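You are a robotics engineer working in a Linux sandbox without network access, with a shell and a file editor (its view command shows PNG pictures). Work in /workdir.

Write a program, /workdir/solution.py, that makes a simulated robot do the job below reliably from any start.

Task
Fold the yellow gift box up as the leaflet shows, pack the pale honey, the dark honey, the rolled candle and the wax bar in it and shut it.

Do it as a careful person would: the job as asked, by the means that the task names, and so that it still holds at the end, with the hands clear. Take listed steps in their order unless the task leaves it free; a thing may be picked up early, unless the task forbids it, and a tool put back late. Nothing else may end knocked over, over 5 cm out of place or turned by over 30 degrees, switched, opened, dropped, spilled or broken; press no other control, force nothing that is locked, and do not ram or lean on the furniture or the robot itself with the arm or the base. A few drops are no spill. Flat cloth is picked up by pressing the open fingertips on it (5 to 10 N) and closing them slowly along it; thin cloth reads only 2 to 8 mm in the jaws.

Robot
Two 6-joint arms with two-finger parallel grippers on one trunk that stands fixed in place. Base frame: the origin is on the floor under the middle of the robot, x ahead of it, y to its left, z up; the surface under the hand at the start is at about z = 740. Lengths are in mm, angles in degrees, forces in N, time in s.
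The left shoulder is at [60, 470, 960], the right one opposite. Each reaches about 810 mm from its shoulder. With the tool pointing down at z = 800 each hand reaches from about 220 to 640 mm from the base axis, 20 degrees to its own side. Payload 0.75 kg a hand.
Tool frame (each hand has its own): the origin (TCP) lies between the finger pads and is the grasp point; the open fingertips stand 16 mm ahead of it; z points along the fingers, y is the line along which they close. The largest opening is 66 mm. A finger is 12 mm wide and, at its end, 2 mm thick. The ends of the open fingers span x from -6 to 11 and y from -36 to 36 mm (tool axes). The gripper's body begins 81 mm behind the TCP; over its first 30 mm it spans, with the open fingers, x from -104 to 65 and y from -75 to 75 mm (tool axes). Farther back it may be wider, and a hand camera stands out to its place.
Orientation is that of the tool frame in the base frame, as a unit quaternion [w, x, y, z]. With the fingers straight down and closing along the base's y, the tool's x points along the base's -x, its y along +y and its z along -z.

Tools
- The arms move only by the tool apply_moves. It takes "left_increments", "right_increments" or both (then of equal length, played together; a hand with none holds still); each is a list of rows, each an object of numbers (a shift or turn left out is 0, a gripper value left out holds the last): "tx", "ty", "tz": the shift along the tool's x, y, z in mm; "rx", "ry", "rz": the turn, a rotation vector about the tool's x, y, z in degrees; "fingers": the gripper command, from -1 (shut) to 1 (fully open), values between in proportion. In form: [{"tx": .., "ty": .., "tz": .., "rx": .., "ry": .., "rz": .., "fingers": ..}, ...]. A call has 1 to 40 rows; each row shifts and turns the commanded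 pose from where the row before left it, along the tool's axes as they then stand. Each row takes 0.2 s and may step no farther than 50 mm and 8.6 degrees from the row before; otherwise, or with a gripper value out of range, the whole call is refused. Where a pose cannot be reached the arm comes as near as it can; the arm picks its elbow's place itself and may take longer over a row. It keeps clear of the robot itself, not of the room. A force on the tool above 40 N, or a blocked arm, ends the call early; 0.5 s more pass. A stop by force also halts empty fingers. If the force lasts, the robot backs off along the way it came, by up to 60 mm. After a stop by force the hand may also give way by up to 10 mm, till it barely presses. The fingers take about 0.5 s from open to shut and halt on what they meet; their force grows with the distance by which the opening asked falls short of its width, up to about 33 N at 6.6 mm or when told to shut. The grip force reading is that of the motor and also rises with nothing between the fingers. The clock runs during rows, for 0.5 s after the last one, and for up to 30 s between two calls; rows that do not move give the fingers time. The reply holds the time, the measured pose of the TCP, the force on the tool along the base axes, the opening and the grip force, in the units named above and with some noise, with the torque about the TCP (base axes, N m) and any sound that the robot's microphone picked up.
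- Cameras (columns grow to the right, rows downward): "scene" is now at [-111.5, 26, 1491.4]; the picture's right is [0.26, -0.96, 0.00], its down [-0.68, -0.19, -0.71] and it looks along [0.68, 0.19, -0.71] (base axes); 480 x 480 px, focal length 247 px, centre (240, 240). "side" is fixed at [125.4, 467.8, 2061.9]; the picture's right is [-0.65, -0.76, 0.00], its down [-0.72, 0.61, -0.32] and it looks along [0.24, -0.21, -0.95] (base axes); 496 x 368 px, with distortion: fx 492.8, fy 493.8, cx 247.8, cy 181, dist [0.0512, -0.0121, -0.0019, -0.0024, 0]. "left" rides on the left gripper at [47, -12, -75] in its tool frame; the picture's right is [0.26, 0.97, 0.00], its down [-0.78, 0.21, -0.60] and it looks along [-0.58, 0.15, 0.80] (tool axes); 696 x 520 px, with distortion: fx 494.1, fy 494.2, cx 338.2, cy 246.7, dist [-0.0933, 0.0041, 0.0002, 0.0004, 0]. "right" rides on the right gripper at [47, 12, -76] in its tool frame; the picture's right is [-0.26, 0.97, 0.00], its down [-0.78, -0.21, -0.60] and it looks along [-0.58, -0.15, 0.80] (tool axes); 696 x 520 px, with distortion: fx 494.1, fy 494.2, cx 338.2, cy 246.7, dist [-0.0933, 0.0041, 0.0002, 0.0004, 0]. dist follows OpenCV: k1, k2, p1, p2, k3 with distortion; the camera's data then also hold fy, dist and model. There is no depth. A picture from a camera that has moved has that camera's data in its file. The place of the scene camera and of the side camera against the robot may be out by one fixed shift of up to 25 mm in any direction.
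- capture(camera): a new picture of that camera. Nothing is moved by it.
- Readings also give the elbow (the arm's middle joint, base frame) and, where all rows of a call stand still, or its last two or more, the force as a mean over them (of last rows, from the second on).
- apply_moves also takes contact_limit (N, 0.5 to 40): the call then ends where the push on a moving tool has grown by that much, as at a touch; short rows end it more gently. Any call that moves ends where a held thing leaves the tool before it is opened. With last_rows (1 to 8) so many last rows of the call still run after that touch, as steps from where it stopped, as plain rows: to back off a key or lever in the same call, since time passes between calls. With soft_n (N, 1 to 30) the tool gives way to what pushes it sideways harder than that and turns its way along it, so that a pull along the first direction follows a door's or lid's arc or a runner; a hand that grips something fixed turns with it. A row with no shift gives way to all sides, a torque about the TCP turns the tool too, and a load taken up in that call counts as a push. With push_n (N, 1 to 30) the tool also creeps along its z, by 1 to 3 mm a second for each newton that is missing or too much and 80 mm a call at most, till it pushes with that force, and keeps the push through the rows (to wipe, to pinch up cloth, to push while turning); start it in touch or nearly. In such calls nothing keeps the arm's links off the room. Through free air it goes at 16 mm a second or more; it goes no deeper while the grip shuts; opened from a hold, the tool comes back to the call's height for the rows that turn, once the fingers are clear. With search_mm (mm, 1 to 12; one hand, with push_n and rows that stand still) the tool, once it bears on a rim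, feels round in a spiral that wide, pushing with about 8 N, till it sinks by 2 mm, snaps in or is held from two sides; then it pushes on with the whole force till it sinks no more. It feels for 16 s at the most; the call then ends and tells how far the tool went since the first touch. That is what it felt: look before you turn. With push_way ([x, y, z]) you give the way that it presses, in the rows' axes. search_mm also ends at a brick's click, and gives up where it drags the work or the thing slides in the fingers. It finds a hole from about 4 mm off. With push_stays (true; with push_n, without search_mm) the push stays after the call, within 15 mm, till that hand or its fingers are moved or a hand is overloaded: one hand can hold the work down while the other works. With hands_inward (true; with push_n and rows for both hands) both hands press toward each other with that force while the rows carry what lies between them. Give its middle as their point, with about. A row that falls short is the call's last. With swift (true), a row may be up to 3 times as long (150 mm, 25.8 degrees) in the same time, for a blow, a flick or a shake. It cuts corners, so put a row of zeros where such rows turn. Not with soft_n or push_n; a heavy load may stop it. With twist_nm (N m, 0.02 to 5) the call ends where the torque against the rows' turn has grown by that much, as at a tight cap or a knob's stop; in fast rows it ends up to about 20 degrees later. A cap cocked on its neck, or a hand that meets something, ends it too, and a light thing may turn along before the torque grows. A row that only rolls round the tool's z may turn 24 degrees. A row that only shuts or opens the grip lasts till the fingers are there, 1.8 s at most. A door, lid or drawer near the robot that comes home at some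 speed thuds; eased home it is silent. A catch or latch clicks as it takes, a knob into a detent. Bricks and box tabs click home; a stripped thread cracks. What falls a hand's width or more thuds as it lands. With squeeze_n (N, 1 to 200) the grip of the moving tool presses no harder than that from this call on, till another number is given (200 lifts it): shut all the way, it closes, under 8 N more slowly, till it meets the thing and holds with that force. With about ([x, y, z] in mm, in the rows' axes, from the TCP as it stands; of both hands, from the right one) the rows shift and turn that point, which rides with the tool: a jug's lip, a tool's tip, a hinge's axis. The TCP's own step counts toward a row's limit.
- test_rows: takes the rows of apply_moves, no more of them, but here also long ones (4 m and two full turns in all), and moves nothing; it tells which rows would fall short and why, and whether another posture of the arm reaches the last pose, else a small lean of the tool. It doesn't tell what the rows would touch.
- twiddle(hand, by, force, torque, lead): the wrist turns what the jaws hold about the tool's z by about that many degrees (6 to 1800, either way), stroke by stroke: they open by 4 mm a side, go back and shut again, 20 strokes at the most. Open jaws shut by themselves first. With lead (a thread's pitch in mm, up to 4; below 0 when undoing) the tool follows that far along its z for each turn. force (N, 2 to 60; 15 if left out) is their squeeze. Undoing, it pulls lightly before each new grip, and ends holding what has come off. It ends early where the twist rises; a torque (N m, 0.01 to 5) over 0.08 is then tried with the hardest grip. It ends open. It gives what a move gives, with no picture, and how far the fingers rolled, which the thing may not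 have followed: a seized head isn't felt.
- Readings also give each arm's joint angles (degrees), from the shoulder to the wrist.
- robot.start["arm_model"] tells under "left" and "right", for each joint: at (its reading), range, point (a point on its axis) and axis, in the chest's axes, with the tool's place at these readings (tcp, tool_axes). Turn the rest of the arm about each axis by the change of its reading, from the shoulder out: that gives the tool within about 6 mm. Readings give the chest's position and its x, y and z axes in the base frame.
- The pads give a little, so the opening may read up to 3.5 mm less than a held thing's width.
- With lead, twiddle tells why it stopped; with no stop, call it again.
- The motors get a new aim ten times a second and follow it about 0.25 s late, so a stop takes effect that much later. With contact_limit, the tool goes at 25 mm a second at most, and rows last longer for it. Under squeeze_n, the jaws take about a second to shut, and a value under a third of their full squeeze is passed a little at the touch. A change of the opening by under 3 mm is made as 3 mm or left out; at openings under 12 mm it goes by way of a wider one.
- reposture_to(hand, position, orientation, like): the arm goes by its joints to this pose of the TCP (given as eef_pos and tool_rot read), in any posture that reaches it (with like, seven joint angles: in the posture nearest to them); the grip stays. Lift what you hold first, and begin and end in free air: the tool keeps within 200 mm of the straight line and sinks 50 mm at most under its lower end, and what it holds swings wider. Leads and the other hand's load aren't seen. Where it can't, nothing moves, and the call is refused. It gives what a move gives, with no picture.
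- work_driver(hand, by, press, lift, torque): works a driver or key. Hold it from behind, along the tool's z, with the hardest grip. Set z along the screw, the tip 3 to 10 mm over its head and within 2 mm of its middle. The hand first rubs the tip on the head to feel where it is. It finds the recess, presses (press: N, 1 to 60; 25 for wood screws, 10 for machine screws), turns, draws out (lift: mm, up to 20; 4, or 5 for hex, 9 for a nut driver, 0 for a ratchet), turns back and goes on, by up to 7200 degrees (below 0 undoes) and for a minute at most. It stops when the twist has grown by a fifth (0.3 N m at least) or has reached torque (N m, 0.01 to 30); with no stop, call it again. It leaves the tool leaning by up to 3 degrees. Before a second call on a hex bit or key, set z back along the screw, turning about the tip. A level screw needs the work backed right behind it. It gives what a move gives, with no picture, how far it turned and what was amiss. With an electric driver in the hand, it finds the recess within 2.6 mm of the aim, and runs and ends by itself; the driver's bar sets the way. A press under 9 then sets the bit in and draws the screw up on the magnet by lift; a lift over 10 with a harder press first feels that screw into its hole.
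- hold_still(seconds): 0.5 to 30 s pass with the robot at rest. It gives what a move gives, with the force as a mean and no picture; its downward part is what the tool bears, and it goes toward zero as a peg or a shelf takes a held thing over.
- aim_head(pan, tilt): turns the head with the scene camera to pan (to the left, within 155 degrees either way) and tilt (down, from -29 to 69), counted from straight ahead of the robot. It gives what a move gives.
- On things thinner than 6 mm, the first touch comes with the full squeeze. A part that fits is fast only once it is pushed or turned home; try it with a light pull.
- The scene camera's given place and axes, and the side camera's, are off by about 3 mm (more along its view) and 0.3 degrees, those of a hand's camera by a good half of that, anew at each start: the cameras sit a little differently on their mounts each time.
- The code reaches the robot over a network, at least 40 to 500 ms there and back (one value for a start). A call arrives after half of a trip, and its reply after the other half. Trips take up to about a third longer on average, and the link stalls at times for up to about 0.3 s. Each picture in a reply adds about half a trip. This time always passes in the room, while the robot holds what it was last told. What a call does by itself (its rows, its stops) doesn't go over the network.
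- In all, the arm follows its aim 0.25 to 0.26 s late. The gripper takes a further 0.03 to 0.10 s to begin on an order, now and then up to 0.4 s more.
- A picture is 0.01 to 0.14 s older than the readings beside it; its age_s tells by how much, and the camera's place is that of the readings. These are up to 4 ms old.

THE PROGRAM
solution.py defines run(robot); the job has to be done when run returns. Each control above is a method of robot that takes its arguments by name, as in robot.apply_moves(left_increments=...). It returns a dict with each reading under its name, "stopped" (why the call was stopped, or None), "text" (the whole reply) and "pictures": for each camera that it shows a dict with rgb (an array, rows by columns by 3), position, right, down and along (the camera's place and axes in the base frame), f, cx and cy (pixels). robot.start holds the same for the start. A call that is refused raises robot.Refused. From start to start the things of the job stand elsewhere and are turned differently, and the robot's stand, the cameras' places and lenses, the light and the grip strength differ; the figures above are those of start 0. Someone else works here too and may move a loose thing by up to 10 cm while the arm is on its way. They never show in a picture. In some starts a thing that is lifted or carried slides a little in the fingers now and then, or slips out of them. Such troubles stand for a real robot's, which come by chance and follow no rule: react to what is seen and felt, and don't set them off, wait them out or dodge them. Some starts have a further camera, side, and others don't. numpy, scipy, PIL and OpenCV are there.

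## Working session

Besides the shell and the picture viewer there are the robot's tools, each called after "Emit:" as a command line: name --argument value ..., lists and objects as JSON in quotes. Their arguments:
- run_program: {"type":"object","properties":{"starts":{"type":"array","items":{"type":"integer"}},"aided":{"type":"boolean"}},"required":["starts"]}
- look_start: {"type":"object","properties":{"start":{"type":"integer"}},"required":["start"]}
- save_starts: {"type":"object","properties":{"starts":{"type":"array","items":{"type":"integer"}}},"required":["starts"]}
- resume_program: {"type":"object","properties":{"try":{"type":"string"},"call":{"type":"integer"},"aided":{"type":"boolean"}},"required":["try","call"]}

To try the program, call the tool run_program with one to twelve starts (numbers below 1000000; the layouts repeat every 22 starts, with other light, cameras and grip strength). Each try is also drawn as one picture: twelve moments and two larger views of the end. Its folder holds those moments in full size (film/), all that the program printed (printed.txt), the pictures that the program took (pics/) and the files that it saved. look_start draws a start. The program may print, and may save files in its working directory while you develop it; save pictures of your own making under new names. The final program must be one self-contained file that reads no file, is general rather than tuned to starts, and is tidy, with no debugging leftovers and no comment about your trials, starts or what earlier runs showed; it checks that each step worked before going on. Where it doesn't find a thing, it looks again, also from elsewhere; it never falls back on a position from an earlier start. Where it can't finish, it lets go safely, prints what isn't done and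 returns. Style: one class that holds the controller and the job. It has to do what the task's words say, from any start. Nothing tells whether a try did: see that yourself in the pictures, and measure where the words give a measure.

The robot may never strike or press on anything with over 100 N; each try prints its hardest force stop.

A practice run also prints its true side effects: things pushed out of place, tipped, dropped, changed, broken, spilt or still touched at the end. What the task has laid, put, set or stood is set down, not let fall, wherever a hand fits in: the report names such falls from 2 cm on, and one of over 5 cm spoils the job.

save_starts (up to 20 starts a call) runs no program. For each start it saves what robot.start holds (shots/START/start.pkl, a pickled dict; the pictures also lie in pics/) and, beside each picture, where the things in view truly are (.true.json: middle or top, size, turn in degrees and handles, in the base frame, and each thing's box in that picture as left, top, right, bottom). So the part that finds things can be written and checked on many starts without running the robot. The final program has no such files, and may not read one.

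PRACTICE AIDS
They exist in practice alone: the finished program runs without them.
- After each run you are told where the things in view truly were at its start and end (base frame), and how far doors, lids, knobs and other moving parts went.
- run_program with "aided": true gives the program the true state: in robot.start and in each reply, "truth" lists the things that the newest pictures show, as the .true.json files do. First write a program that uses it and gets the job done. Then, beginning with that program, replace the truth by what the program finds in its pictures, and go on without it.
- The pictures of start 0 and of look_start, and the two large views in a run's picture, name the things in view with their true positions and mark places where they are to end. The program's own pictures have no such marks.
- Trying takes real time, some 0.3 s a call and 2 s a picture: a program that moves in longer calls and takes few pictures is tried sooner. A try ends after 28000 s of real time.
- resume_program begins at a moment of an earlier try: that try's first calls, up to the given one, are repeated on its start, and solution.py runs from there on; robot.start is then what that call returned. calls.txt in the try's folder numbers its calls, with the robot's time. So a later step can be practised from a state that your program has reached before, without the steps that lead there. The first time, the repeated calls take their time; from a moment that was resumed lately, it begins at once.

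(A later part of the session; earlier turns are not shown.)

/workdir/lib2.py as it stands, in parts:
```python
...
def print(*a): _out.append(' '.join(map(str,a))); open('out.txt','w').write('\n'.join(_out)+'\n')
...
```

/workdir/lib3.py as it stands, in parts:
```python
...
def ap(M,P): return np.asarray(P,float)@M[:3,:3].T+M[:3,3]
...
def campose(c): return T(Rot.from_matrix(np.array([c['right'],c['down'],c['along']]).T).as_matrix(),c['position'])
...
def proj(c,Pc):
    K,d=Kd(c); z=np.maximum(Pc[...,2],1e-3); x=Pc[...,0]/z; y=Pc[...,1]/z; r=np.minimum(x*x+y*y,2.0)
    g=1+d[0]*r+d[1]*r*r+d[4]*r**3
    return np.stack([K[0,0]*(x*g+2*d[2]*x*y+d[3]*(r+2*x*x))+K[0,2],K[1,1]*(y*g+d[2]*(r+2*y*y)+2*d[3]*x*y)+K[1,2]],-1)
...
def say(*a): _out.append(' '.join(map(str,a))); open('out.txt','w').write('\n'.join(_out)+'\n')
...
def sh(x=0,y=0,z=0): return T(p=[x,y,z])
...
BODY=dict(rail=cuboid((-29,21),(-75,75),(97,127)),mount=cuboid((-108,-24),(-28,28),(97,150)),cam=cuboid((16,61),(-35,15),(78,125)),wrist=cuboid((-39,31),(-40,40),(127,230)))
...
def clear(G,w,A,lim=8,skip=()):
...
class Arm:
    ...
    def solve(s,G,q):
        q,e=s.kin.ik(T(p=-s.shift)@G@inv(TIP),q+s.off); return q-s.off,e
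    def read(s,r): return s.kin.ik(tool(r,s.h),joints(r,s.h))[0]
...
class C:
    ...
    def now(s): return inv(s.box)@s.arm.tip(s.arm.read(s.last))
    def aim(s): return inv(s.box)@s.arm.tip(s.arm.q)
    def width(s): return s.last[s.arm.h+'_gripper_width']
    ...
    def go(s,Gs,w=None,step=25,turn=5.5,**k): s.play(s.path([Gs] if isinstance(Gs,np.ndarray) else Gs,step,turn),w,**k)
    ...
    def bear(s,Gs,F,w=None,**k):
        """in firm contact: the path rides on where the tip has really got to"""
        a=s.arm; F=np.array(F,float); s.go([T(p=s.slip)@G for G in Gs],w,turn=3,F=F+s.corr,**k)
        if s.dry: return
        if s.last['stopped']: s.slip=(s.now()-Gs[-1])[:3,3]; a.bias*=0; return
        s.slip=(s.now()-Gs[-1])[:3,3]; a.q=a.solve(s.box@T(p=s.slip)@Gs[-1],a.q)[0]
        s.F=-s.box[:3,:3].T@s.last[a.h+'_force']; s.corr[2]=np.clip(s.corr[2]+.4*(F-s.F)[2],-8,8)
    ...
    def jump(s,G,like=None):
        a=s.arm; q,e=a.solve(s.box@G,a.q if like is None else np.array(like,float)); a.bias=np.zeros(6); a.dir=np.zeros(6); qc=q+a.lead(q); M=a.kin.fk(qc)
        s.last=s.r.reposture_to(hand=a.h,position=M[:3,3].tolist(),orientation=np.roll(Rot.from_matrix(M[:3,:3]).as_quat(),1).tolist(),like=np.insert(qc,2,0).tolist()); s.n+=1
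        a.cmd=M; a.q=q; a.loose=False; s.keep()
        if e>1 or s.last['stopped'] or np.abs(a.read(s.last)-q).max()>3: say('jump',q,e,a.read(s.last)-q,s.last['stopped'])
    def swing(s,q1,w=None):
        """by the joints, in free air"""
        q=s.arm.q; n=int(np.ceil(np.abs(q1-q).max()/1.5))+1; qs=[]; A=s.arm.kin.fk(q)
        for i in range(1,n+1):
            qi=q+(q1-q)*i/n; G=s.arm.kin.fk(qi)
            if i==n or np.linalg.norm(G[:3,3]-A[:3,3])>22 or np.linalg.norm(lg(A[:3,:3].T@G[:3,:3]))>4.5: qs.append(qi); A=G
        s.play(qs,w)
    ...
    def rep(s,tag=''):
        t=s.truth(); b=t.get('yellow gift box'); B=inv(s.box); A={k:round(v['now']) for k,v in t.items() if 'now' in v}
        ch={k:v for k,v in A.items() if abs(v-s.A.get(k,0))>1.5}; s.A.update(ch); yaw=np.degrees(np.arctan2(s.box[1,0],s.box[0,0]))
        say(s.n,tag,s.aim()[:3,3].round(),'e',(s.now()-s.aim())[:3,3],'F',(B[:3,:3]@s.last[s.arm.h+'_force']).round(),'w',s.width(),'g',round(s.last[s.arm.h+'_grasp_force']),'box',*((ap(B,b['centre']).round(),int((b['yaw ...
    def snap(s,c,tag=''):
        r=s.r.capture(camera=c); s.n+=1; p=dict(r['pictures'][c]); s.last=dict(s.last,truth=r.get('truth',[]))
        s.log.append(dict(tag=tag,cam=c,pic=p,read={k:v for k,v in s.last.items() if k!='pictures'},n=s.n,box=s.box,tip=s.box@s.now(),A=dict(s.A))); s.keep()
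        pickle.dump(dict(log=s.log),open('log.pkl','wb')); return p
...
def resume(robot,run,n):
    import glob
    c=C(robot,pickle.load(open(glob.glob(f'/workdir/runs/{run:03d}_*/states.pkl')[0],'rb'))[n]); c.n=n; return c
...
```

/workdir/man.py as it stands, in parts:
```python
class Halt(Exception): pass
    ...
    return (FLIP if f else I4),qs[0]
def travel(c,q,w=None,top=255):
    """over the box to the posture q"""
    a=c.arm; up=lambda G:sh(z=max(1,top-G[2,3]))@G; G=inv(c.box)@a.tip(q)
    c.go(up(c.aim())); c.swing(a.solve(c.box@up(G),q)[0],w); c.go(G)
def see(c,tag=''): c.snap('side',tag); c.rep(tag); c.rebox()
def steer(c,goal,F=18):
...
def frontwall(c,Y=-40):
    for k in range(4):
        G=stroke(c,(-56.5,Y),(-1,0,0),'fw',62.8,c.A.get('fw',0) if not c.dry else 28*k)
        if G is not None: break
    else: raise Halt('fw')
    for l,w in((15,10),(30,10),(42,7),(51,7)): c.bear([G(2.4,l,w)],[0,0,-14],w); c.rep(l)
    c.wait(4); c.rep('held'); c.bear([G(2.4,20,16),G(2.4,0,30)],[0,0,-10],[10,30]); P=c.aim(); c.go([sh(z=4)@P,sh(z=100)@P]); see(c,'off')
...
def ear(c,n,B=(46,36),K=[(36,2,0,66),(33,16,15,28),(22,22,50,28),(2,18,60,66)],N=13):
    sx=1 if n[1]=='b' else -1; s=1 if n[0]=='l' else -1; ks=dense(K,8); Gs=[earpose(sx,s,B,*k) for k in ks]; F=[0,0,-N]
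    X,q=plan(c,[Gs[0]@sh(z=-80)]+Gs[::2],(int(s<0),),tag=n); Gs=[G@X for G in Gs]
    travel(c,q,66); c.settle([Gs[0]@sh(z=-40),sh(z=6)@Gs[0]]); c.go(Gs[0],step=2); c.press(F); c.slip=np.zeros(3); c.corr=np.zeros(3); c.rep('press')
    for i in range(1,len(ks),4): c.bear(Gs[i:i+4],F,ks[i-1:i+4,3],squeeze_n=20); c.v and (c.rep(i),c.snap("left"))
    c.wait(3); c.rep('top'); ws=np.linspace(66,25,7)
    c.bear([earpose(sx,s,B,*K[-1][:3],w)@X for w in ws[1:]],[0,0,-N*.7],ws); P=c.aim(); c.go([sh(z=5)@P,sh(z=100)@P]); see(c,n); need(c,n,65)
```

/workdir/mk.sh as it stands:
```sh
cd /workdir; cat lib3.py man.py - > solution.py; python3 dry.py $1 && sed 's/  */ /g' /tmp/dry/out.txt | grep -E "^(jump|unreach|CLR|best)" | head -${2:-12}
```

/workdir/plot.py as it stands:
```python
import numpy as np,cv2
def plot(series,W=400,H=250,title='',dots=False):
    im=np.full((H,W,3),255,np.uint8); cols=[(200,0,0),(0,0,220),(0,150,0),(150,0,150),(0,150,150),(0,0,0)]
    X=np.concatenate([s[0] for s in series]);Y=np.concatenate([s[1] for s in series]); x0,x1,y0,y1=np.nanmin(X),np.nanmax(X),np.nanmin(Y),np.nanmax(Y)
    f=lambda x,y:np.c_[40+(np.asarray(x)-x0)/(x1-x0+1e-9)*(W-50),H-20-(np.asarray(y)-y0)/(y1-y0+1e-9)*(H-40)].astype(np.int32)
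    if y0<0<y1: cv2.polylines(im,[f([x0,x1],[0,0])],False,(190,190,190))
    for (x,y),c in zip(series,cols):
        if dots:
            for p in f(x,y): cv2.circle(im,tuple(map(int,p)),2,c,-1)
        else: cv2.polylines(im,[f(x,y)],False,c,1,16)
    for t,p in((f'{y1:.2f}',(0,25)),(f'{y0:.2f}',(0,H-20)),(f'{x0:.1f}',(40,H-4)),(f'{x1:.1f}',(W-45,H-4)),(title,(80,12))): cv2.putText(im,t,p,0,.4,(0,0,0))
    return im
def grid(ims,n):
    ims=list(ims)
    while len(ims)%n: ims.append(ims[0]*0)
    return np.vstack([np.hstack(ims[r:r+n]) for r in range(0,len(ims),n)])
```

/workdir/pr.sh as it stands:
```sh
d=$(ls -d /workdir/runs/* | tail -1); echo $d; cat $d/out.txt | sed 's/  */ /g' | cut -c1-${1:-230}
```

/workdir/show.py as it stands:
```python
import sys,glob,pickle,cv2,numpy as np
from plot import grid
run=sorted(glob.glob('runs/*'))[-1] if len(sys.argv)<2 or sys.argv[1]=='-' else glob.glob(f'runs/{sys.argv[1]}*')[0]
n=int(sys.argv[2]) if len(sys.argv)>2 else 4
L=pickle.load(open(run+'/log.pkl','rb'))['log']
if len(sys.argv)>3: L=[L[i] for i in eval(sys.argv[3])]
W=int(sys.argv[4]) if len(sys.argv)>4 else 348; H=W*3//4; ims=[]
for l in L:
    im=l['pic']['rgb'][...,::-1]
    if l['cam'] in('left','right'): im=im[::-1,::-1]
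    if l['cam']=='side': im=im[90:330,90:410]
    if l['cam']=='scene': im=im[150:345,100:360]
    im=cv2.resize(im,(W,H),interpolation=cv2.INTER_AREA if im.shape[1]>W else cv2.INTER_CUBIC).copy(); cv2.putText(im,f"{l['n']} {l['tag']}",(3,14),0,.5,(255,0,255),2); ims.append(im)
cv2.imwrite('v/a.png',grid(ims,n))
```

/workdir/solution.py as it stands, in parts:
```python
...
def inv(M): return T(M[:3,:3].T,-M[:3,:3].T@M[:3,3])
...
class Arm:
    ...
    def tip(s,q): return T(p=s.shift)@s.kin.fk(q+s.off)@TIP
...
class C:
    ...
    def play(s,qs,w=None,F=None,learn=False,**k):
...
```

```bash
cd /workdir && ./pr.sh 300 | grep -v -E "best|press"; python3 show.py - 5 "range(-5,0)"; tail -1 runs/049*/calls.txt
```

```text
/workdir/runs/049_start0
try:50,40.3,g2,F-7,22,s2.4 shut:72,18.5,g2,F-6,14,s5.7
43 15 [-59. -38. 4.] e [0. 0. 0.] F [-3. 3. 8.] w 10.1 g 3 box [2. 1. 1.] 0 0 fw=92
44 30 [-57. -37. 5.] e [-0. 0. -0.] F [-6. 1. 13.] w 9.5 g 1 box [2. 1. 1.] 0 0 fw=107
45 42 [-58. -36. 5.] e [-0. 0. -0.] F [-7. -0. 15.] w 5.8 g 0 box [-1. 2. 1.] 0 0 fw=124
46 51 [-58. -36. 6.] e [-0. 0. -0.] F [-7. 1. 15.] w 6.7 g 1 box [-1. 2. 1.] 0 0 fw=131
47 held [-58. -36. 6.] e [ 0.1 -0.1 0. ] F [-7. 0. 16.] w 6.7 g 1 box [-1. 2. 1.] 0 0 
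50 off [-71. -36. 103.] e [ 0.1 -0.5 1.2] F [-1. -1. -5.] w 31.0 g 0 box [-1. 2. 2.] -1 0 fw=76
64 STOP stopped in row 3 (left hand): the held thing left the tool; the commanded pose is now the measured one
sq:1,56.2,g10,F-5,20,s0.9 3:7,56.0,g9,F-6,25,s0.4 10:15,55.6,g9,F-7,20,s0.2 18:23,55.3,g8,F-8,19,s0.0 26:32,54.5,g6,F-8,19,s-0.3 34:40,52.9,g6,F-8,19,s0.4 42:47,51.1,g6,F-8,19,s1.2 50:53,49.1,g4,F-8,19,s3.0 LOST o:24,63.5,g0,F4,1,s3.4
68 lbe [ 85. 116. 90.] e [ 3.5 -0.8 4.8] F [-0. 0. 2.] w 64.3 g 0 box [ 1. -3. 1.] 0 0 lbe=24
sq:33,43.9,g2,F-2,20,s-2.4 3:51,36.2,g0,F-7,23,s-2.5 LOST o:26,52.4,g0,F4,14,s-4.8
79 lbe [ 85. 116. 90.] e [0.8 0.1 0.2] F [-0. -1. -6.] w 52.0 g 0 box [ 2. -8. 2.] 0 0 lbe=26
84 grip [ 98. 111. 25.] e [-1. -2.3 1.6] F [-2. -1. 10.] w 2.7 g 32 box [ -0. -10. 2.] -1 0 lbe=42
87 held [ 29. 119. 34.] e [1.6 0.3 2.6] F [3. 0. 8.] w 2.0 g 34 box [-5. -8. 3.] -2 1 lbe=-24 bw=144
89 open [ 59. 122. 43.] e [-1.5 -0.3 -0.3] F [-4. -1. -0.] w 23.8 g 0 box [-8. -4. 1.] -6 0 lbe=3 bw=82
91 off [ 62. 169. 80.] e [-1.3 0.5 0.4] F [-0. -1. -5.] w 23.8 g 0 box [-8. -4. 1.] -6 0 
99 carried [-61. -35. 22.] e [ 3.3 -0.3 -0.3] F [-4. 0. 2.] w 1.8 g 34 box [3. 1. 2.] 0 1 bw=79 rbe=-6
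103 carry [-81. -35. 98.] e [ 1.9 0.9 -0.8] F [ 1. 1. -6.] w 29.9 g 0 box [1. 1. 1.] 0 0 
118 top [-24. 101. 10.] e [ 0.2 -0.1 -0. ] F [ 4. 2. 11.] w 65.2 g 0 box [1. 3. 1.] 0 0 lfe=143 fw=72
121 lfe [-15. 113. 106.] e [ 0.8 1.9 -0.1] F [-0. -2. -5.] w 24.8 g 0 box [2. 1. 2.] 0 0 lfe=82 bw=77
136 top [ -22. -101. 10.] e [ 0.1 0.1 -0.1] F [ 4. -1. 14.] w 65.0 g 0 box [ 2. -4. 1.] 0 0 rfe=148
139 rfe [ -13. -114. 106.] e [ 1.1 -0.3 -0.8] F [-0. -0. -5.] w 24.8 g 0 box [ 4. -2. 2.] 0 0 rfe=85
155 top [ 111. -104. 11.] e [-0.3 0.5 -0.6] F [ 0. -3. 7.] w 65.3 g 0 box [26. 43. 2.] 5 0 rbe=2 rlw=50 bw=90 lid=4
158 rbe [ 112. -120. 105.] e [11. -5.4 -1.9] F [-0. -1. -5.] w 25.2 g 0 box [20. 49. 2.] 2 0 rlw=25 lid=1 bw=83
HALT rbe 2
161 351.5 s capture
```

View /workdir/v/a.png

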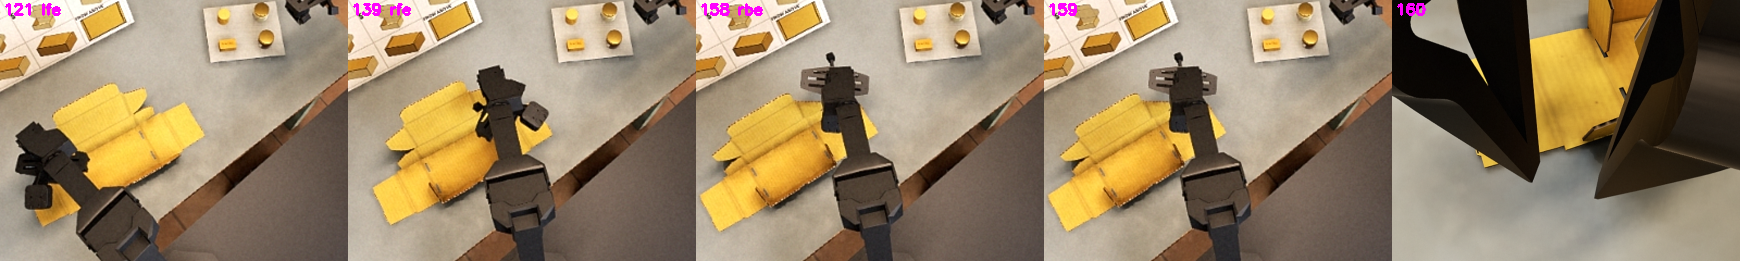

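```bash
cd /workdir && ./pr.sh 300 | grep press | tail -1; python3 -c "
import pickle
for l in pickle.load(open('runs/049_start0/log.pkl','rb'))['log'][-4:-2]: print(l['read']['left_joint angles'])"; sed -n '139,141p' runs/049*/calls.txt
python3 - <<'E'
s=open('man.py').read()
s=s.replace("c.go(up(c.aim())); c.swing(a.solve(c.box@up(G),q)[0],w); c.go(G)","""c.go(up(c.aim()),w)
    if q[4]*a.q[4]<0 or a.loose: c.jump(sh(z=50)@up(G),q)
    else: c.swing(a.solve(c.box@up(G),q)[0])
    c.go(G)""")
s=s.replace("((15,10),(30,10),(42,7),(51,7)): c.bear([G(2.4,l,w)],[0,0,-14],w)","((15,10),(30,10),(42,7),(51,7),(51,4),(51,4)): c.bear([G(2.4,l,w)]*(1+(w<5)),[0,0,-14],w if w>4 else 0,squeeze_n=7)")
open('man.py','w').write(s)
E
./mk.sh <<'E' | tail -6
def job(robot):
    c=resume(robot,49,139)
    if c.dry: c.jump(c.aim())
    for n in('rbe','lbe'): ear(c,n)
E
```

```text
148 press [ 43. -126. 7.] e [15.4 0.6 0.1] F [ 5. -4. 18.] w 65.5 g 0 box [-1. 3. 2.] -1 0 
[28.3, 24.1, 0.0, 97.7, 3.7, 74.5, -131.4]
[28.6, 25.1, 0.0, 97.3, 170.6, -41.6, -7.9]
139 304.8 s apply_moves
140 305.1 s capture
141 307.4 s apply_moves
dry ok 36
best rbe 16 1 [ 48. 42. 79. 151. -84. -41.]
jump [ 48.3 30.2 53.5 147.7 -116.2 -59.7] 9.687989096889723 [-0. -1.3 -0.5 -0.2 -0.1 -0. ] None
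unreachable [ 48.3 29.8 58.7 148.8 -112.1 -57. ] 6
unreachable [ 48.3 29.9 63. 149.5 -108.4 -54.6] 2
best lbe 15 0 [ -25. 41. 82. -150. -82. 44.]
```

Emit:
resume_program --try "049_start0" --call 140 --aided true

```text
start 0: the program ran to its end; ended at 341 s after 20 calls; force stops 0; side effects: none; picture: runs/050_start0/film.png
truly, at the start (base frame, mm): yellow gift box middle [401.0, 294.0, 741.0], turned -104.0 degrees; pale honey middle [479.0, -148.0, 767.0], turned 146.0 degrees; yellow gift box inside top [405.0, 293.0, 743.0], turned -104.0 degrees; dark honey middle [413.0, -103.0, 767.0], turned 146.0 degrees; rolled candle middle [536.0, -65.0, 765.0], turned 146.0 degrees; wax bar middle [469.0, -20.0, 758.0], turned -124.0 degrees; yellow gift box right outer wall middle [370.0, 173.0, 741.0], turned to -0.0 degrees (shut 90.0, open 0.0); yellow gift box right front ear middle [288.0, 204.0, 741.0], turned to -0.0 degrees (shut 90.0, open 0.0); honey gift fittings board middle [474.0, -84.0, 744.0], turned 146.0 degrees; yellow gift box right wall top middle [361.0, 139.0, 741.0], turned to 0.0 degrees (shut 90.0, open 0.0); yellow gift box front wall middle [316.0, 316.0, 741.0], turned to 0.0 degrees (shut 90.0, open 0.0); yellow gift box right back ear middle [456.0, 161.0, 741.0], turned to 0.0 degrees (shut 90.0, open 0.0); yellow gift box right inner wall middle [353.0, 106.0, 741.0], turned to 0.0 degrees (shut 90.0, open 0.0); yellow gift box back wall middle [486.0, 272.0, 741.0], turned to -0.0 degrees (shut 90.0, open 0.0); yellow gift box left front ear middle [345.0, 427.0, 741.0], turned to -0.0 degrees (shut 90.0, open 0.0); yellow gift box left outer wall middle [432.0, 415.0, 741.0], turned to -0.0 degrees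 (shut 90.0, open 0.0)
truly, at the end (base frame, mm): yellow gift box middle [422.0, 395.0, 741.0], turned -98.0 degrees; pale honey middle [479.0, -148.0, 767.0], turned 146.0 degrees; yellow gift box inside top [426.0, 394.0, 743.0], turned -98.0 degrees; dark honey middle [413.0, -103.0, 767.0], turned 146.0 degrees; rolled candle middle [536.0, -65.0, 765.0], turned 146.0 degrees; wax bar middle [469.0, -20.0, 758.0], turned -124.0 degrees; yellow gift box right lid wing middle [497.0, 279.0, 855.0], turned to 0.8 degrees (shut 90.0, open 0.0); yellow gift box right back ear middle [474.0, 272.0, 770.0], turned to -6.6 degrees (shut 90.0, open 0.0); yellow gift box right inner wall middle [397.0, 203.0, 742.0], turned to 0.1 degrees (shut 90.0, open 0.0); yellow gift box right wall top middle [401.0, 237.0, 742.0], turned to 0.3 degrees (shut 90.0, open 0.0); yellow gift box right outer wall middle [406.0, 271.0, 742.0], turned to 0.0 degrees (shut 90.0, open 0.0); yellow gift box right front ear middle [368.0, 309.0, 778.0], turned to 84.6 degrees (shut 90.0, open 0.0); yellow gift box lid middle [512.0, 383.0, 855.0], turned to 0.0 degrees (shut 90.0, open 0.0); yellow gift box tuck flap middle [535.0, 380.0, 934.0], turned to 0.0 degrees (shut 90.0, open 0.0); yellow gift box back wall middle [487.0, 386.0, 772.0], turned to 73.4 degrees (shut 90.0, open 0.0); honey gift fittings board middle [474.0, -84.0, 744.0], turned 146.0 degrees
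truly, parts that move: yellow gift box right outer wall turns from 90 (shut) to 0 (open) degrees: -0 at the start, -0 to 0.3 on the way, 0 at the end; yellow gift box right front ear turns from 90 (shut) to 0 (open) degrees: -0 at the start, -0.1 to 147.7 on the way, 84.6 at the end; yellow gift box right wall top turns from 90 (shut) to 0 (open) degrees: 0 at the start, -0.1 to 0.3 on the way, 0.3 at the end; yellow gift box front wall turns from 90 (shut) to 0 (open) degrees: 0 at the start, 0 to 131.1 on the way, 70.9 at the end; yellow gift box right back ear turns from 90 (shut) to 0 (open) degrees: 0 at the start, -8.2 to 0.7 on the way, -6.6 at the end; yellow gift box right inner wall turns from 90 (shut) to 0 (open) degrees: 0 at the start, 0 to 0.2 on the way, 0.1 at the end; yellow gift box back wall turns from 90 (shut) to 0 (open) degrees: -0 at the start, -0 to 144.4 on the way, 73.4 at the end; yellow gift box left front ear turns from 90 (shut) to 0 (open) degrees: -0 at the start, -0.1 to 142.8 on the way, 81.7 at the end
```

```bash
cd /workdir && ./pr.sh 300; python3 show.py - 3; tail -1 runs/050*/calls.txt
```

```text
/workdir/runs/050_start0
best rbe 16 1 [ 48. 42. 79. 151. -84. -41.]
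jump [ 48.3 30.2 53.5 147.7 -116.2 -59.7] 9.687989096889723 [ -0.1 -1.2 0.5 -180. 232. 179.6] None
unreachable [ 48.3 29.8 58.7 148.8 -112.1 -57. ] 6
unreachable [ 48.3 29.9 63. 149.5 -108.4 -54.6] 2
147 press [ 43. -126. 7.] e [-63.6 11.1 167.9] F [ 6. -6. -3.] w 65.7 g 0 box [1. 1. 1.] 2 0 bw=73
154 top [ 68. -178. 116.] e [ 0.1 -0.3 -0.1] F [ 9. -8. -4.] w 66.1 g 0 box [1. 1. 1.] 2 0 
157 rbe [ 118. -205. 218.] e [ 1.1 -1.2 -95.8] F [ 0. -1. 2.] w 31.0 g 0 box [1. 1. 1.] 2 0 
HALT rbe -6
160 340.8 s capture
```

View /workdir/v/a.png

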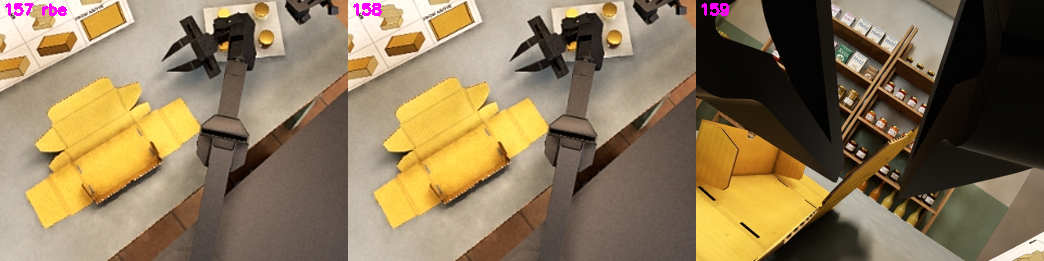

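```bash
cd /workdir && python3 - <<'E'
s=open('man.py').read()
a=s.index('def travel'); b=s.index('def see(')
s=s[:a]+'''def column(c,q,top):
    """postures straight up from q, the wrist kept within its range"""
    a=c.arm; G=a.tip(q); dz=max(1,top+740-G[2,3]); qs=[]
    for z in np.linspace(0,dz,int(dz/22)+2): q=a.solve(sh(z=z)@G,q)[0]; qs.append(np.r_[q[:4],np.clip(q[4],-95,112),q[5]])
    return qs
def travel(c,q,w=None,top=255):
    """over the box to the posture q"""
    a=c.arm; other=q[4]*a.q[4]<0 or a.loose; top+=45*other; down=column(c,q,top)[::-1]
    c.play(column(c,a.q,top),w)
    if other: c.jump(inv(c.box)@a.tip(down[0]),down[0])
    else: c.swing(down[0])
    c.play(down)
    if not c.dry and np.abs(a.read(c.last)-q).max()>5: raise Halt(f'off {a.read(c.last)-q}')
'''+s[b:]
open('man.py','w').write(s)
E
sed -n '/^def job/,$p' solution.py > job.txt; ./mk.sh < job.txt
```

```text
dry ok 36
best rbe 16 1 [ 48. 42. 79. 151. -84. -41.]
best lbe 15 0 [ -25. 41. 82. -150. -82. 44.]
```

Emit:
resume_program --try "049_start0" --call 140 --aided true

```text
start 0: the program ran to its end; ended at 347 s after 20 calls; force stops 0; side effects: none; picture: runs/051_start0/film.png
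truly, at the start (base frame, mm): yellow gift box middle [401.0, 294.0, 741.0], turned -104.0 degrees; pale honey middle [479.0, -148.0, 767.0], turned 146.0 degrees; yellow gift box inside top [405.0, 293.0, 743.0], turned -104.0 degrees; dark honey middle [413.0, -103.0, 767.0], turned 146.0 degrees; rolled candle middle [536.0, -65.0, 765.0], turned 146.0 degrees; wax bar middle [469.0, -20.0, 758.0], turned -124.0 degrees; yellow gift box right outer wall middle [370.0, 173.0, 741.0], turned to -0.0 degrees (shut 90.0, open 0.0); yellow gift box right front ear middle [288.0, 204.0, 741.0], turned to -0.0 degrees (shut 90.0, open 0.0); honey gift fittings board middle [474.0, -84.0, 744.0], turned 146.0 degrees; yellow gift box right wall top middle [361.0, 139.0, 741.0], turned to 0.0 degrees (shut 90.0, open 0.0); yellow gift box front wall middle [316.0, 316.0, 741.0], turned to 0.0 degrees (shut 90.0, open 0.0); yellow gift box right back ear middle [456.0, 161.0, 741.0], turned to 0.0 degrees (shut 90.0, open 0.0); yellow gift box right inner wall middle [353.0, 106.0, 741.0], turned to 0.0 degrees (shut 90.0, open 0.0); yellow gift box back wall middle [486.0, 272.0, 741.0], turned to -0.0 degrees (shut 90.0, open 0.0); yellow gift box left front ear middle [345.0, 427.0, 741.0], turned to -0.0 degrees (shut 90.0, open 0.0); yellow gift box left outer wall middle [432.0, 415.0, 741.0], turned to -0.0 degrees (shut 90.0, open 0.0)
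truly, at the end (base frame, mm): yellow gift box middle [398.0, 446.0, 742.0], turned -117.0 degrees; pale honey middle [479.0, -148.0, 767.0], turned 146.0 degrees; yellow gift box inside top [401.0, 444.0, 743.0], turned -117.0 degrees; dark honey middle [413.0, -103.0, 767.0], turned 146.0 degrees; rolled candle middle [536.0, -65.0, 765.0], turned 146.0 degrees; wax bar middle [469.0, -20.0, 758.0], turned -124.0 degrees; yellow gift box right lid wing middle [409.0, 323.0, 860.0], turned to 13.6 degrees (shut 90.0, open 0.0); yellow gift box right back ear middle [396.0, 319.0, 772.0], turned to 10.5 degrees (shut 90.0, open 0.0); yellow gift box right wall top middle [326.0, 304.0, 742.0], turned to 1.1 degrees (shut 90.0, open 0.0); yellow gift box right inner wall middle [310.0, 273.0, 743.0], turned to 0.7 degrees (shut 90.0, open 0.0); yellow gift box right outer wall middle [341.0, 335.0, 742.0], turned to -0.0 degrees (shut 90.0, open 0.0); yellow gift box lid middle [461.0, 414.0, 859.0], turned to 0.8 degrees (shut 90.0, open 0.0); yellow gift box right front ear middle [318.0, 383.0, 778.0], turned to 84.4 degrees (shut 90.0, open 0.0); yellow gift box tuck flap middle [469.0, 410.0, 941.0], turned to 0.0 degrees (shut 90.0, open 0.0); yellow gift box back wall middle [452.0, 419.0, 773.0], turned to 82.8 degrees (shut 90.0, open 0.0); yellow gift box front wall middle [338.0, 476.0, 771.0], turned to 70.8 degrees (shut 90.0, open 0.0)
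truly, parts that move: yellow gift box right outer wall turns from 90 (shut) to 0 (open) degrees: -0 at the start, -11.5 to -0 on the way, -0 at the end; yellow gift box right front ear turns from 90 (shut) to 0 (open) degrees: -0 at the start, -0 to 84.7 on the way, 84.4 at the end; yellow gift box right wall top turns from 90 (shut) to 0 (open) degrees: 0 at the start, 0 to 8.9 on the way, 1.1 at the end; yellow gift box front wall turns from 90 (shut) to 0 (open) degrees: 0 at the start, 0 to 70.9 on the way, 70.8 at the end; yellow gift box right back ear turns from 90 (shut) to 0 (open) degrees: 0 at the start, -6.3 to 24.7 on the way, 10.5 at the end; yellow gift box right inner wall turns from 90 (shut) to 0 (open) degrees: 0 at the start, 0 to 0.7 on the way, 0.7 at the end; yellow gift box back wall turns from 90 (shut) to 0 (open) degrees: -0 at the start, -0 to 117.5 on the way, 82.8 at the end; yellow gift box left front ear turns from 90 (shut) to 0 (open) degrees: -0 at the start, -0 to -0 on the way, -0 at the end
```

```bash
cd /workdir && ./pr.sh 300; python3 show.py - 3; tail -1 runs/051*/calls.txt
```

```text
/workdir/runs/051_start0
best rbe 16 1 [ 48. 42. 79. 151. -84. -41.]
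147 press [ 43. -126. 7.] e [ 0.1 0.1 -0.5] F [ 1. 1. 14.] w 65.2 g 0 box [ 0. -0. 1.] 0 0 
154 top [ 27. -120. 11.] e [-0.2 1.1 -0.1] F [ 2. -6. 9.] w 66.1 g 0 box [-3. 36. 4.] -6 1 rbe=14 rwt=4 row=-5 rlw=29 bw=115 lid=-3
157 rbe [ 17. -133. 106.] e [ 1.1 1.2 -1.3] F [ 1. 0. -5.] w 24.7 g 0 box [-32. 46. 2.] -16 0 rlw=14 rbe=10 rwt=1 row=0 lid=1 bw=83
HALT rbe 10
160 346.3 s capture
```

View /workdir/v/a.png

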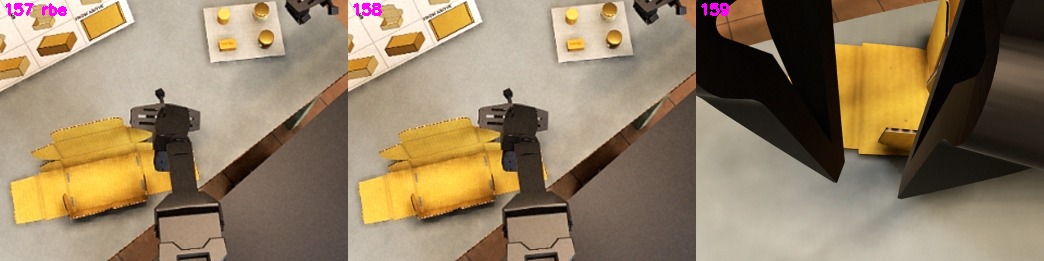

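```bash
cd /workdir && python3 - <<'E'
s=open('man.py').read()
s=s.replace("""for i in range(1,len(ks),4): c.bear(Gs[i:i+4],F,ks[i-1:i+4,3],squeeze_n=20); c.v and (c.rep(i),c.snap("left"))""",
"""m=2 if c.v else 4
    for i in range(1,len(ks),m):
        c.bear(Gs[i:i+m],F,ks[i-1:i+m,3],squeeze_n=20)
        if c.v:
            c.snap('scene'); c.rep(ks[i+m-1]); say(clear(c.now(),c.width(),c.A,14,skip=('base','row','low',n)))
            if i>12: raise Halt('enough')""")
open('man.py','w').write(s)
E
sed -i 's/c=resume(robot,49,139)/c=resume(robot,49,139); c.v=1/' job.txt; ./mk.sh < job.txt
```

```text
dry ok 21
best rbe 16 1 [ 48. 42. 79. 151. -84. -41.]
```

Emit:
resume_program --try "049_start0" --call 140 --aided true

```text
start 0: the program ran to its end; ended at 341 s after 22 calls; force stops 0; side effects: gift right back ear is still touched; gift right side is still touched; gift right dust is still touched; picture: runs/052_start0/film.png
truly, at the start (base frame, mm): yellow gift box middle [401.0, 294.0, 741.0], turned -104.0 degrees; pale honey middle [479.0, -148.0, 767.0], turned 146.0 degrees; yellow gift box inside top [405.0, 293.0, 743.0], turned -104.0 degrees; dark honey middle [413.0, -103.0, 767.0], turned 146.0 degrees; rolled candle middle [536.0, -65.0, 765.0], turned 146.0 degrees; wax bar middle [469.0, -20.0, 758.0], turned -124.0 degrees; yellow gift box right outer wall middle [370.0, 173.0, 741.0], turned to -0.0 degrees (shut 90.0, open 0.0); yellow gift box right front ear middle [288.0, 204.0, 741.0], turned to -0.0 degrees (shut 90.0, open 0.0); honey gift fittings board middle [474.0, -84.0, 744.0], turned 146.0 degrees; yellow gift box right wall top middle [361.0, 139.0, 741.0], turned to 0.0 degrees (shut 90.0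, open 0.0); yellow gift box front wall middle [316.0, 316.0, 741.0], turned to 0.0 degrees (shut 90.0, open 0.0); yellow gift box right back ear middle [456.0, 161.0, 741.0], turned to 0.0 degrees (shut 90.0, open 0.0); yellow gift box right inner wall middle [353.0, 106.0, 741.0], turned to 0.0 degrees (shut 90.0, open 0.0); yellow gift box back wall middle [486.0, 272.0, 741.0], turned to -0.0 degrees (shut 90.0, open 0.0); yellow gift box left front ear middle [345.0, 427.0, 741.0], turned to -0.0 degrees (shut 90.0, open 0.0); yellow gift box left outer wall middle [432.0, 415.0, 741.0], turned to -0.0 degrees (shut 90.0, open 0.0)
truly, at the end (base frame, mm): yellow gift box middle [414.0, 396.0, 746.0], turned -101.0 degrees; pale honey middle [479.0, -148.0, 767.0], turned 146.0 degrees; yellow gift box inside top [418.0, 395.0, 748.0], turned -101.0 degrees; dark honey middle [413.0, -103.0, 767.0], turned 146.0 degrees; rolled candle middle [536.0, -65.0, 765.0], turned 146.0 degrees; wax bar middle [469.0, -20.0, 758.0], turned -124.0 degrees; yellow gift box right outer wall middle [391.0, 274.0, 745.0], turned to -9.6 degrees (shut 90.0, open 0.0); yellow gift box right wall top middle [385.0, 240.0, 741.0], turned to 7.4 degrees (shut 90.0, open 0.0); yellow gift box right inner wall middle [378.0, 206.0, 742.0], turned to 0.1 degrees (shut 90.0, open 0.0); yellow gift box right front ear middle [355.0, 315.0, 786.0], turned to 84.6 degrees (shut 90.0, open 0.0); yellow gift box right lid wing middle [399.0, 296.0, 856.0], turned to 11.0 degrees (shut 90.0, open 0.0); yellow gift box back wall middle [457.0, 389.0, 775.0], turned to 114.0 degrees (shut 90.0, open 0.0); yellow gift box lid middle [423.0, 399.0, 854.0], turned to 0.2 degrees (shut 90.0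, open 0.0); yellow gift box front wall middle [349.0, 410.0, 775.0], turned to 70.9 degrees (shut 90.0, open 0.0); yellow gift box tuck flap middle [390.0, 408.0, 929.0], turned to 0.0 degrees (shut 90.0, open 0.0); yellow gift box left front ear middle [390.0, 497.0, 779.0], turned to 81.6 degrees (shut 90.0, open 0.0)
truly, parts that move: yellow gift box right outer wall turns from 90 (shut) to 0 (open) degrees: -0 at the start, -9.6 to -0 on the way, -9.6 at the end; yellow gift box right front ear turns from 90 (shut) to 0 (open) degrees: -0 at the start, -0 to 84.7 on the way, 84.6 at the end; yellow gift box right wall top turns from 90 (shut) to 0 (open) degrees: 0 at the start, 0 to 7.4 on the way, 7.4 at the end; yellow gift box front wall turns from 90 (shut) to 0 (open) degrees: 0 at the start, 0 to 70.9 on the way, 70.9 at the end; yellow gift box right back ear turns from 90 (shut) to 0 (open) degrees: 0 at the start, -6.3 to 22 on the way, 22 at the end; yellow gift box right inner wall turns from 90 (shut) to 0 (open) degrees: 0 at the start, 0 to 0.1 on the way, 0.1 at the end; yellow gift box back wall turns from 90 (shut) to 0 (open) degrees: -0 at the start, -0 to 114 on the way, 114 at the end; yellow gift box left front ear turns from 90 (shut) to 0 (open) degrees: -0 at the start, -0 to 81.7 on the way, 81.6 at the end
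```

```bash
cd /workdir && ./pr.sh 200; cat > ov.py <<'E'
import sys,glob
from lib3 import *
from plot import grid
L=pickle.load(open(sorted(glob.glob('runs/*'))[-1]+'/log.pkl','rb'))['log']; ims=[]
for i in eval(sys.argv[1]):
    l=L[i]; p=l['pic']; k=4; C_=inv(campose(p)); u=proj(p,ap(C_@l['tip'],[0,0,-70])).astype(int)-60
    im=cv2.resize((255*(p['rgb'][u[1]:u[1]+120,u[0]:u[0]+120,::-1]/255.)**.6).astype(np.uint8),None,fx=k,fy=k,interpolation=cv2.INTER_CUBIC)
    for n,P in BODY.items(): cv2.polylines(im,[cv2.convexHull(((proj(p,ap(C_@l['tip'],P))-u+.5)*k).astype(np.int32))],True,(255,0,255),1)
    ims.append(im)
cv2.imwrite('v/a.png',grid(ims,3))
E
python3 ov.py 0,2,4
```

```text
/workdir/runs/052_start0
best rbe 16 1 [ 48. 42. 79. 151. -84. -41.]
147 press [ 43. -126. 7.] e [ 0.1 0.1 -0.5] F [ 1. 1. 14.] w 65.2 g 0 box [ 0. -0. 1.] 0 0 
149 [35.2 5.5 3.8 56.5] [ 38. -124. 9.] e [ 0. 0. -0.] F [ 7. -3. 9.] w 55.4 g 0 box [ 0. -0. 1.] 0 0 rbe=1 bw=82
{'fp/table': 2, 'fp/rwt': 13, 'fm/table': 9}
151 [34.5 9. 7.5 47. ] [ 34. -123. 11.] e [ 0. 0. -0.] F [ 6. -3. 12.] w 46.6 g 0 box [ 0. -0. 1.] 0 0 rbe=8 bw=93
{'rail/rlw': 10, 'mount/rlw': 10, 'fp/table': 2, 'fp/rwt': 13, 'fm/table': 13, 'fm/rlw': 10}
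153 [33.8 12.5 11.2 37.5] [ 30. -122. 12.] e [-0. 0. 0.] F [ 9. -2. 10.] w 38.5 g 6 box [ 1. -0. 2.] 0 0 bw=98
{'rail/rlw': 6, 'mount/rlw': 12, 'fp/table': 2, 'fp/rwt': 13, 'fm/rlw': 4}
155 [33. 16. 15. 28.] [ 29. -123. 12.] e [0. 0. 0.] F [11. -3. 11.] w 28.3 g 2 box [-6. -0. 3.] 0 1 row=-3 rwt=2 bw=101
{'rail/rlw': 2, 'fp/table': 3, 'fm/rlw': 3}
157 [30.2 17.5 23.8 28. ] [ 29. -125. 12.] e [-0. 0. -0.] F [ 8. -7. 12.] w 26.8 g 0 box [-6. -0. 4.] 0 1 row=-5 rwt=4 rlw=2 bw=106
{'rail/rlw': -1, 'mount/rlw': 10, 'wrist/rlw': 9, 'fp/table': 3, 'fm/rlw': 0}
159 [27.5 19. 32.5 28. ] [ 28. -129. 12.] e [0. 0. 0.] F [ 8. -8. 10.] w 26.5 g 0 box [-6. -0. 5.] 0 2 row=-8 rwt=6 rlw=6 bw=110
{'rail/rlw': -1, 'mount/rlw': 4, 'wrist/rlw': 7, 'fp/table': 3, 'fm/rlw': -1}
161 [24.8 20.5 41.2 28. ] [ 28. -131. 12.] e [0. 0. 0.] F [ 8. -8. 10.] w 27.4 g 0 box [-7. 0. 6.] 0 2 row=-10 rlw=11 bw=114
{'rail/rlw': -1, 'mount/rlw': 0, 'wrist/rlw': 8, 'fp/table': 4, 'fm/rlw': -1}
HALT enough
```

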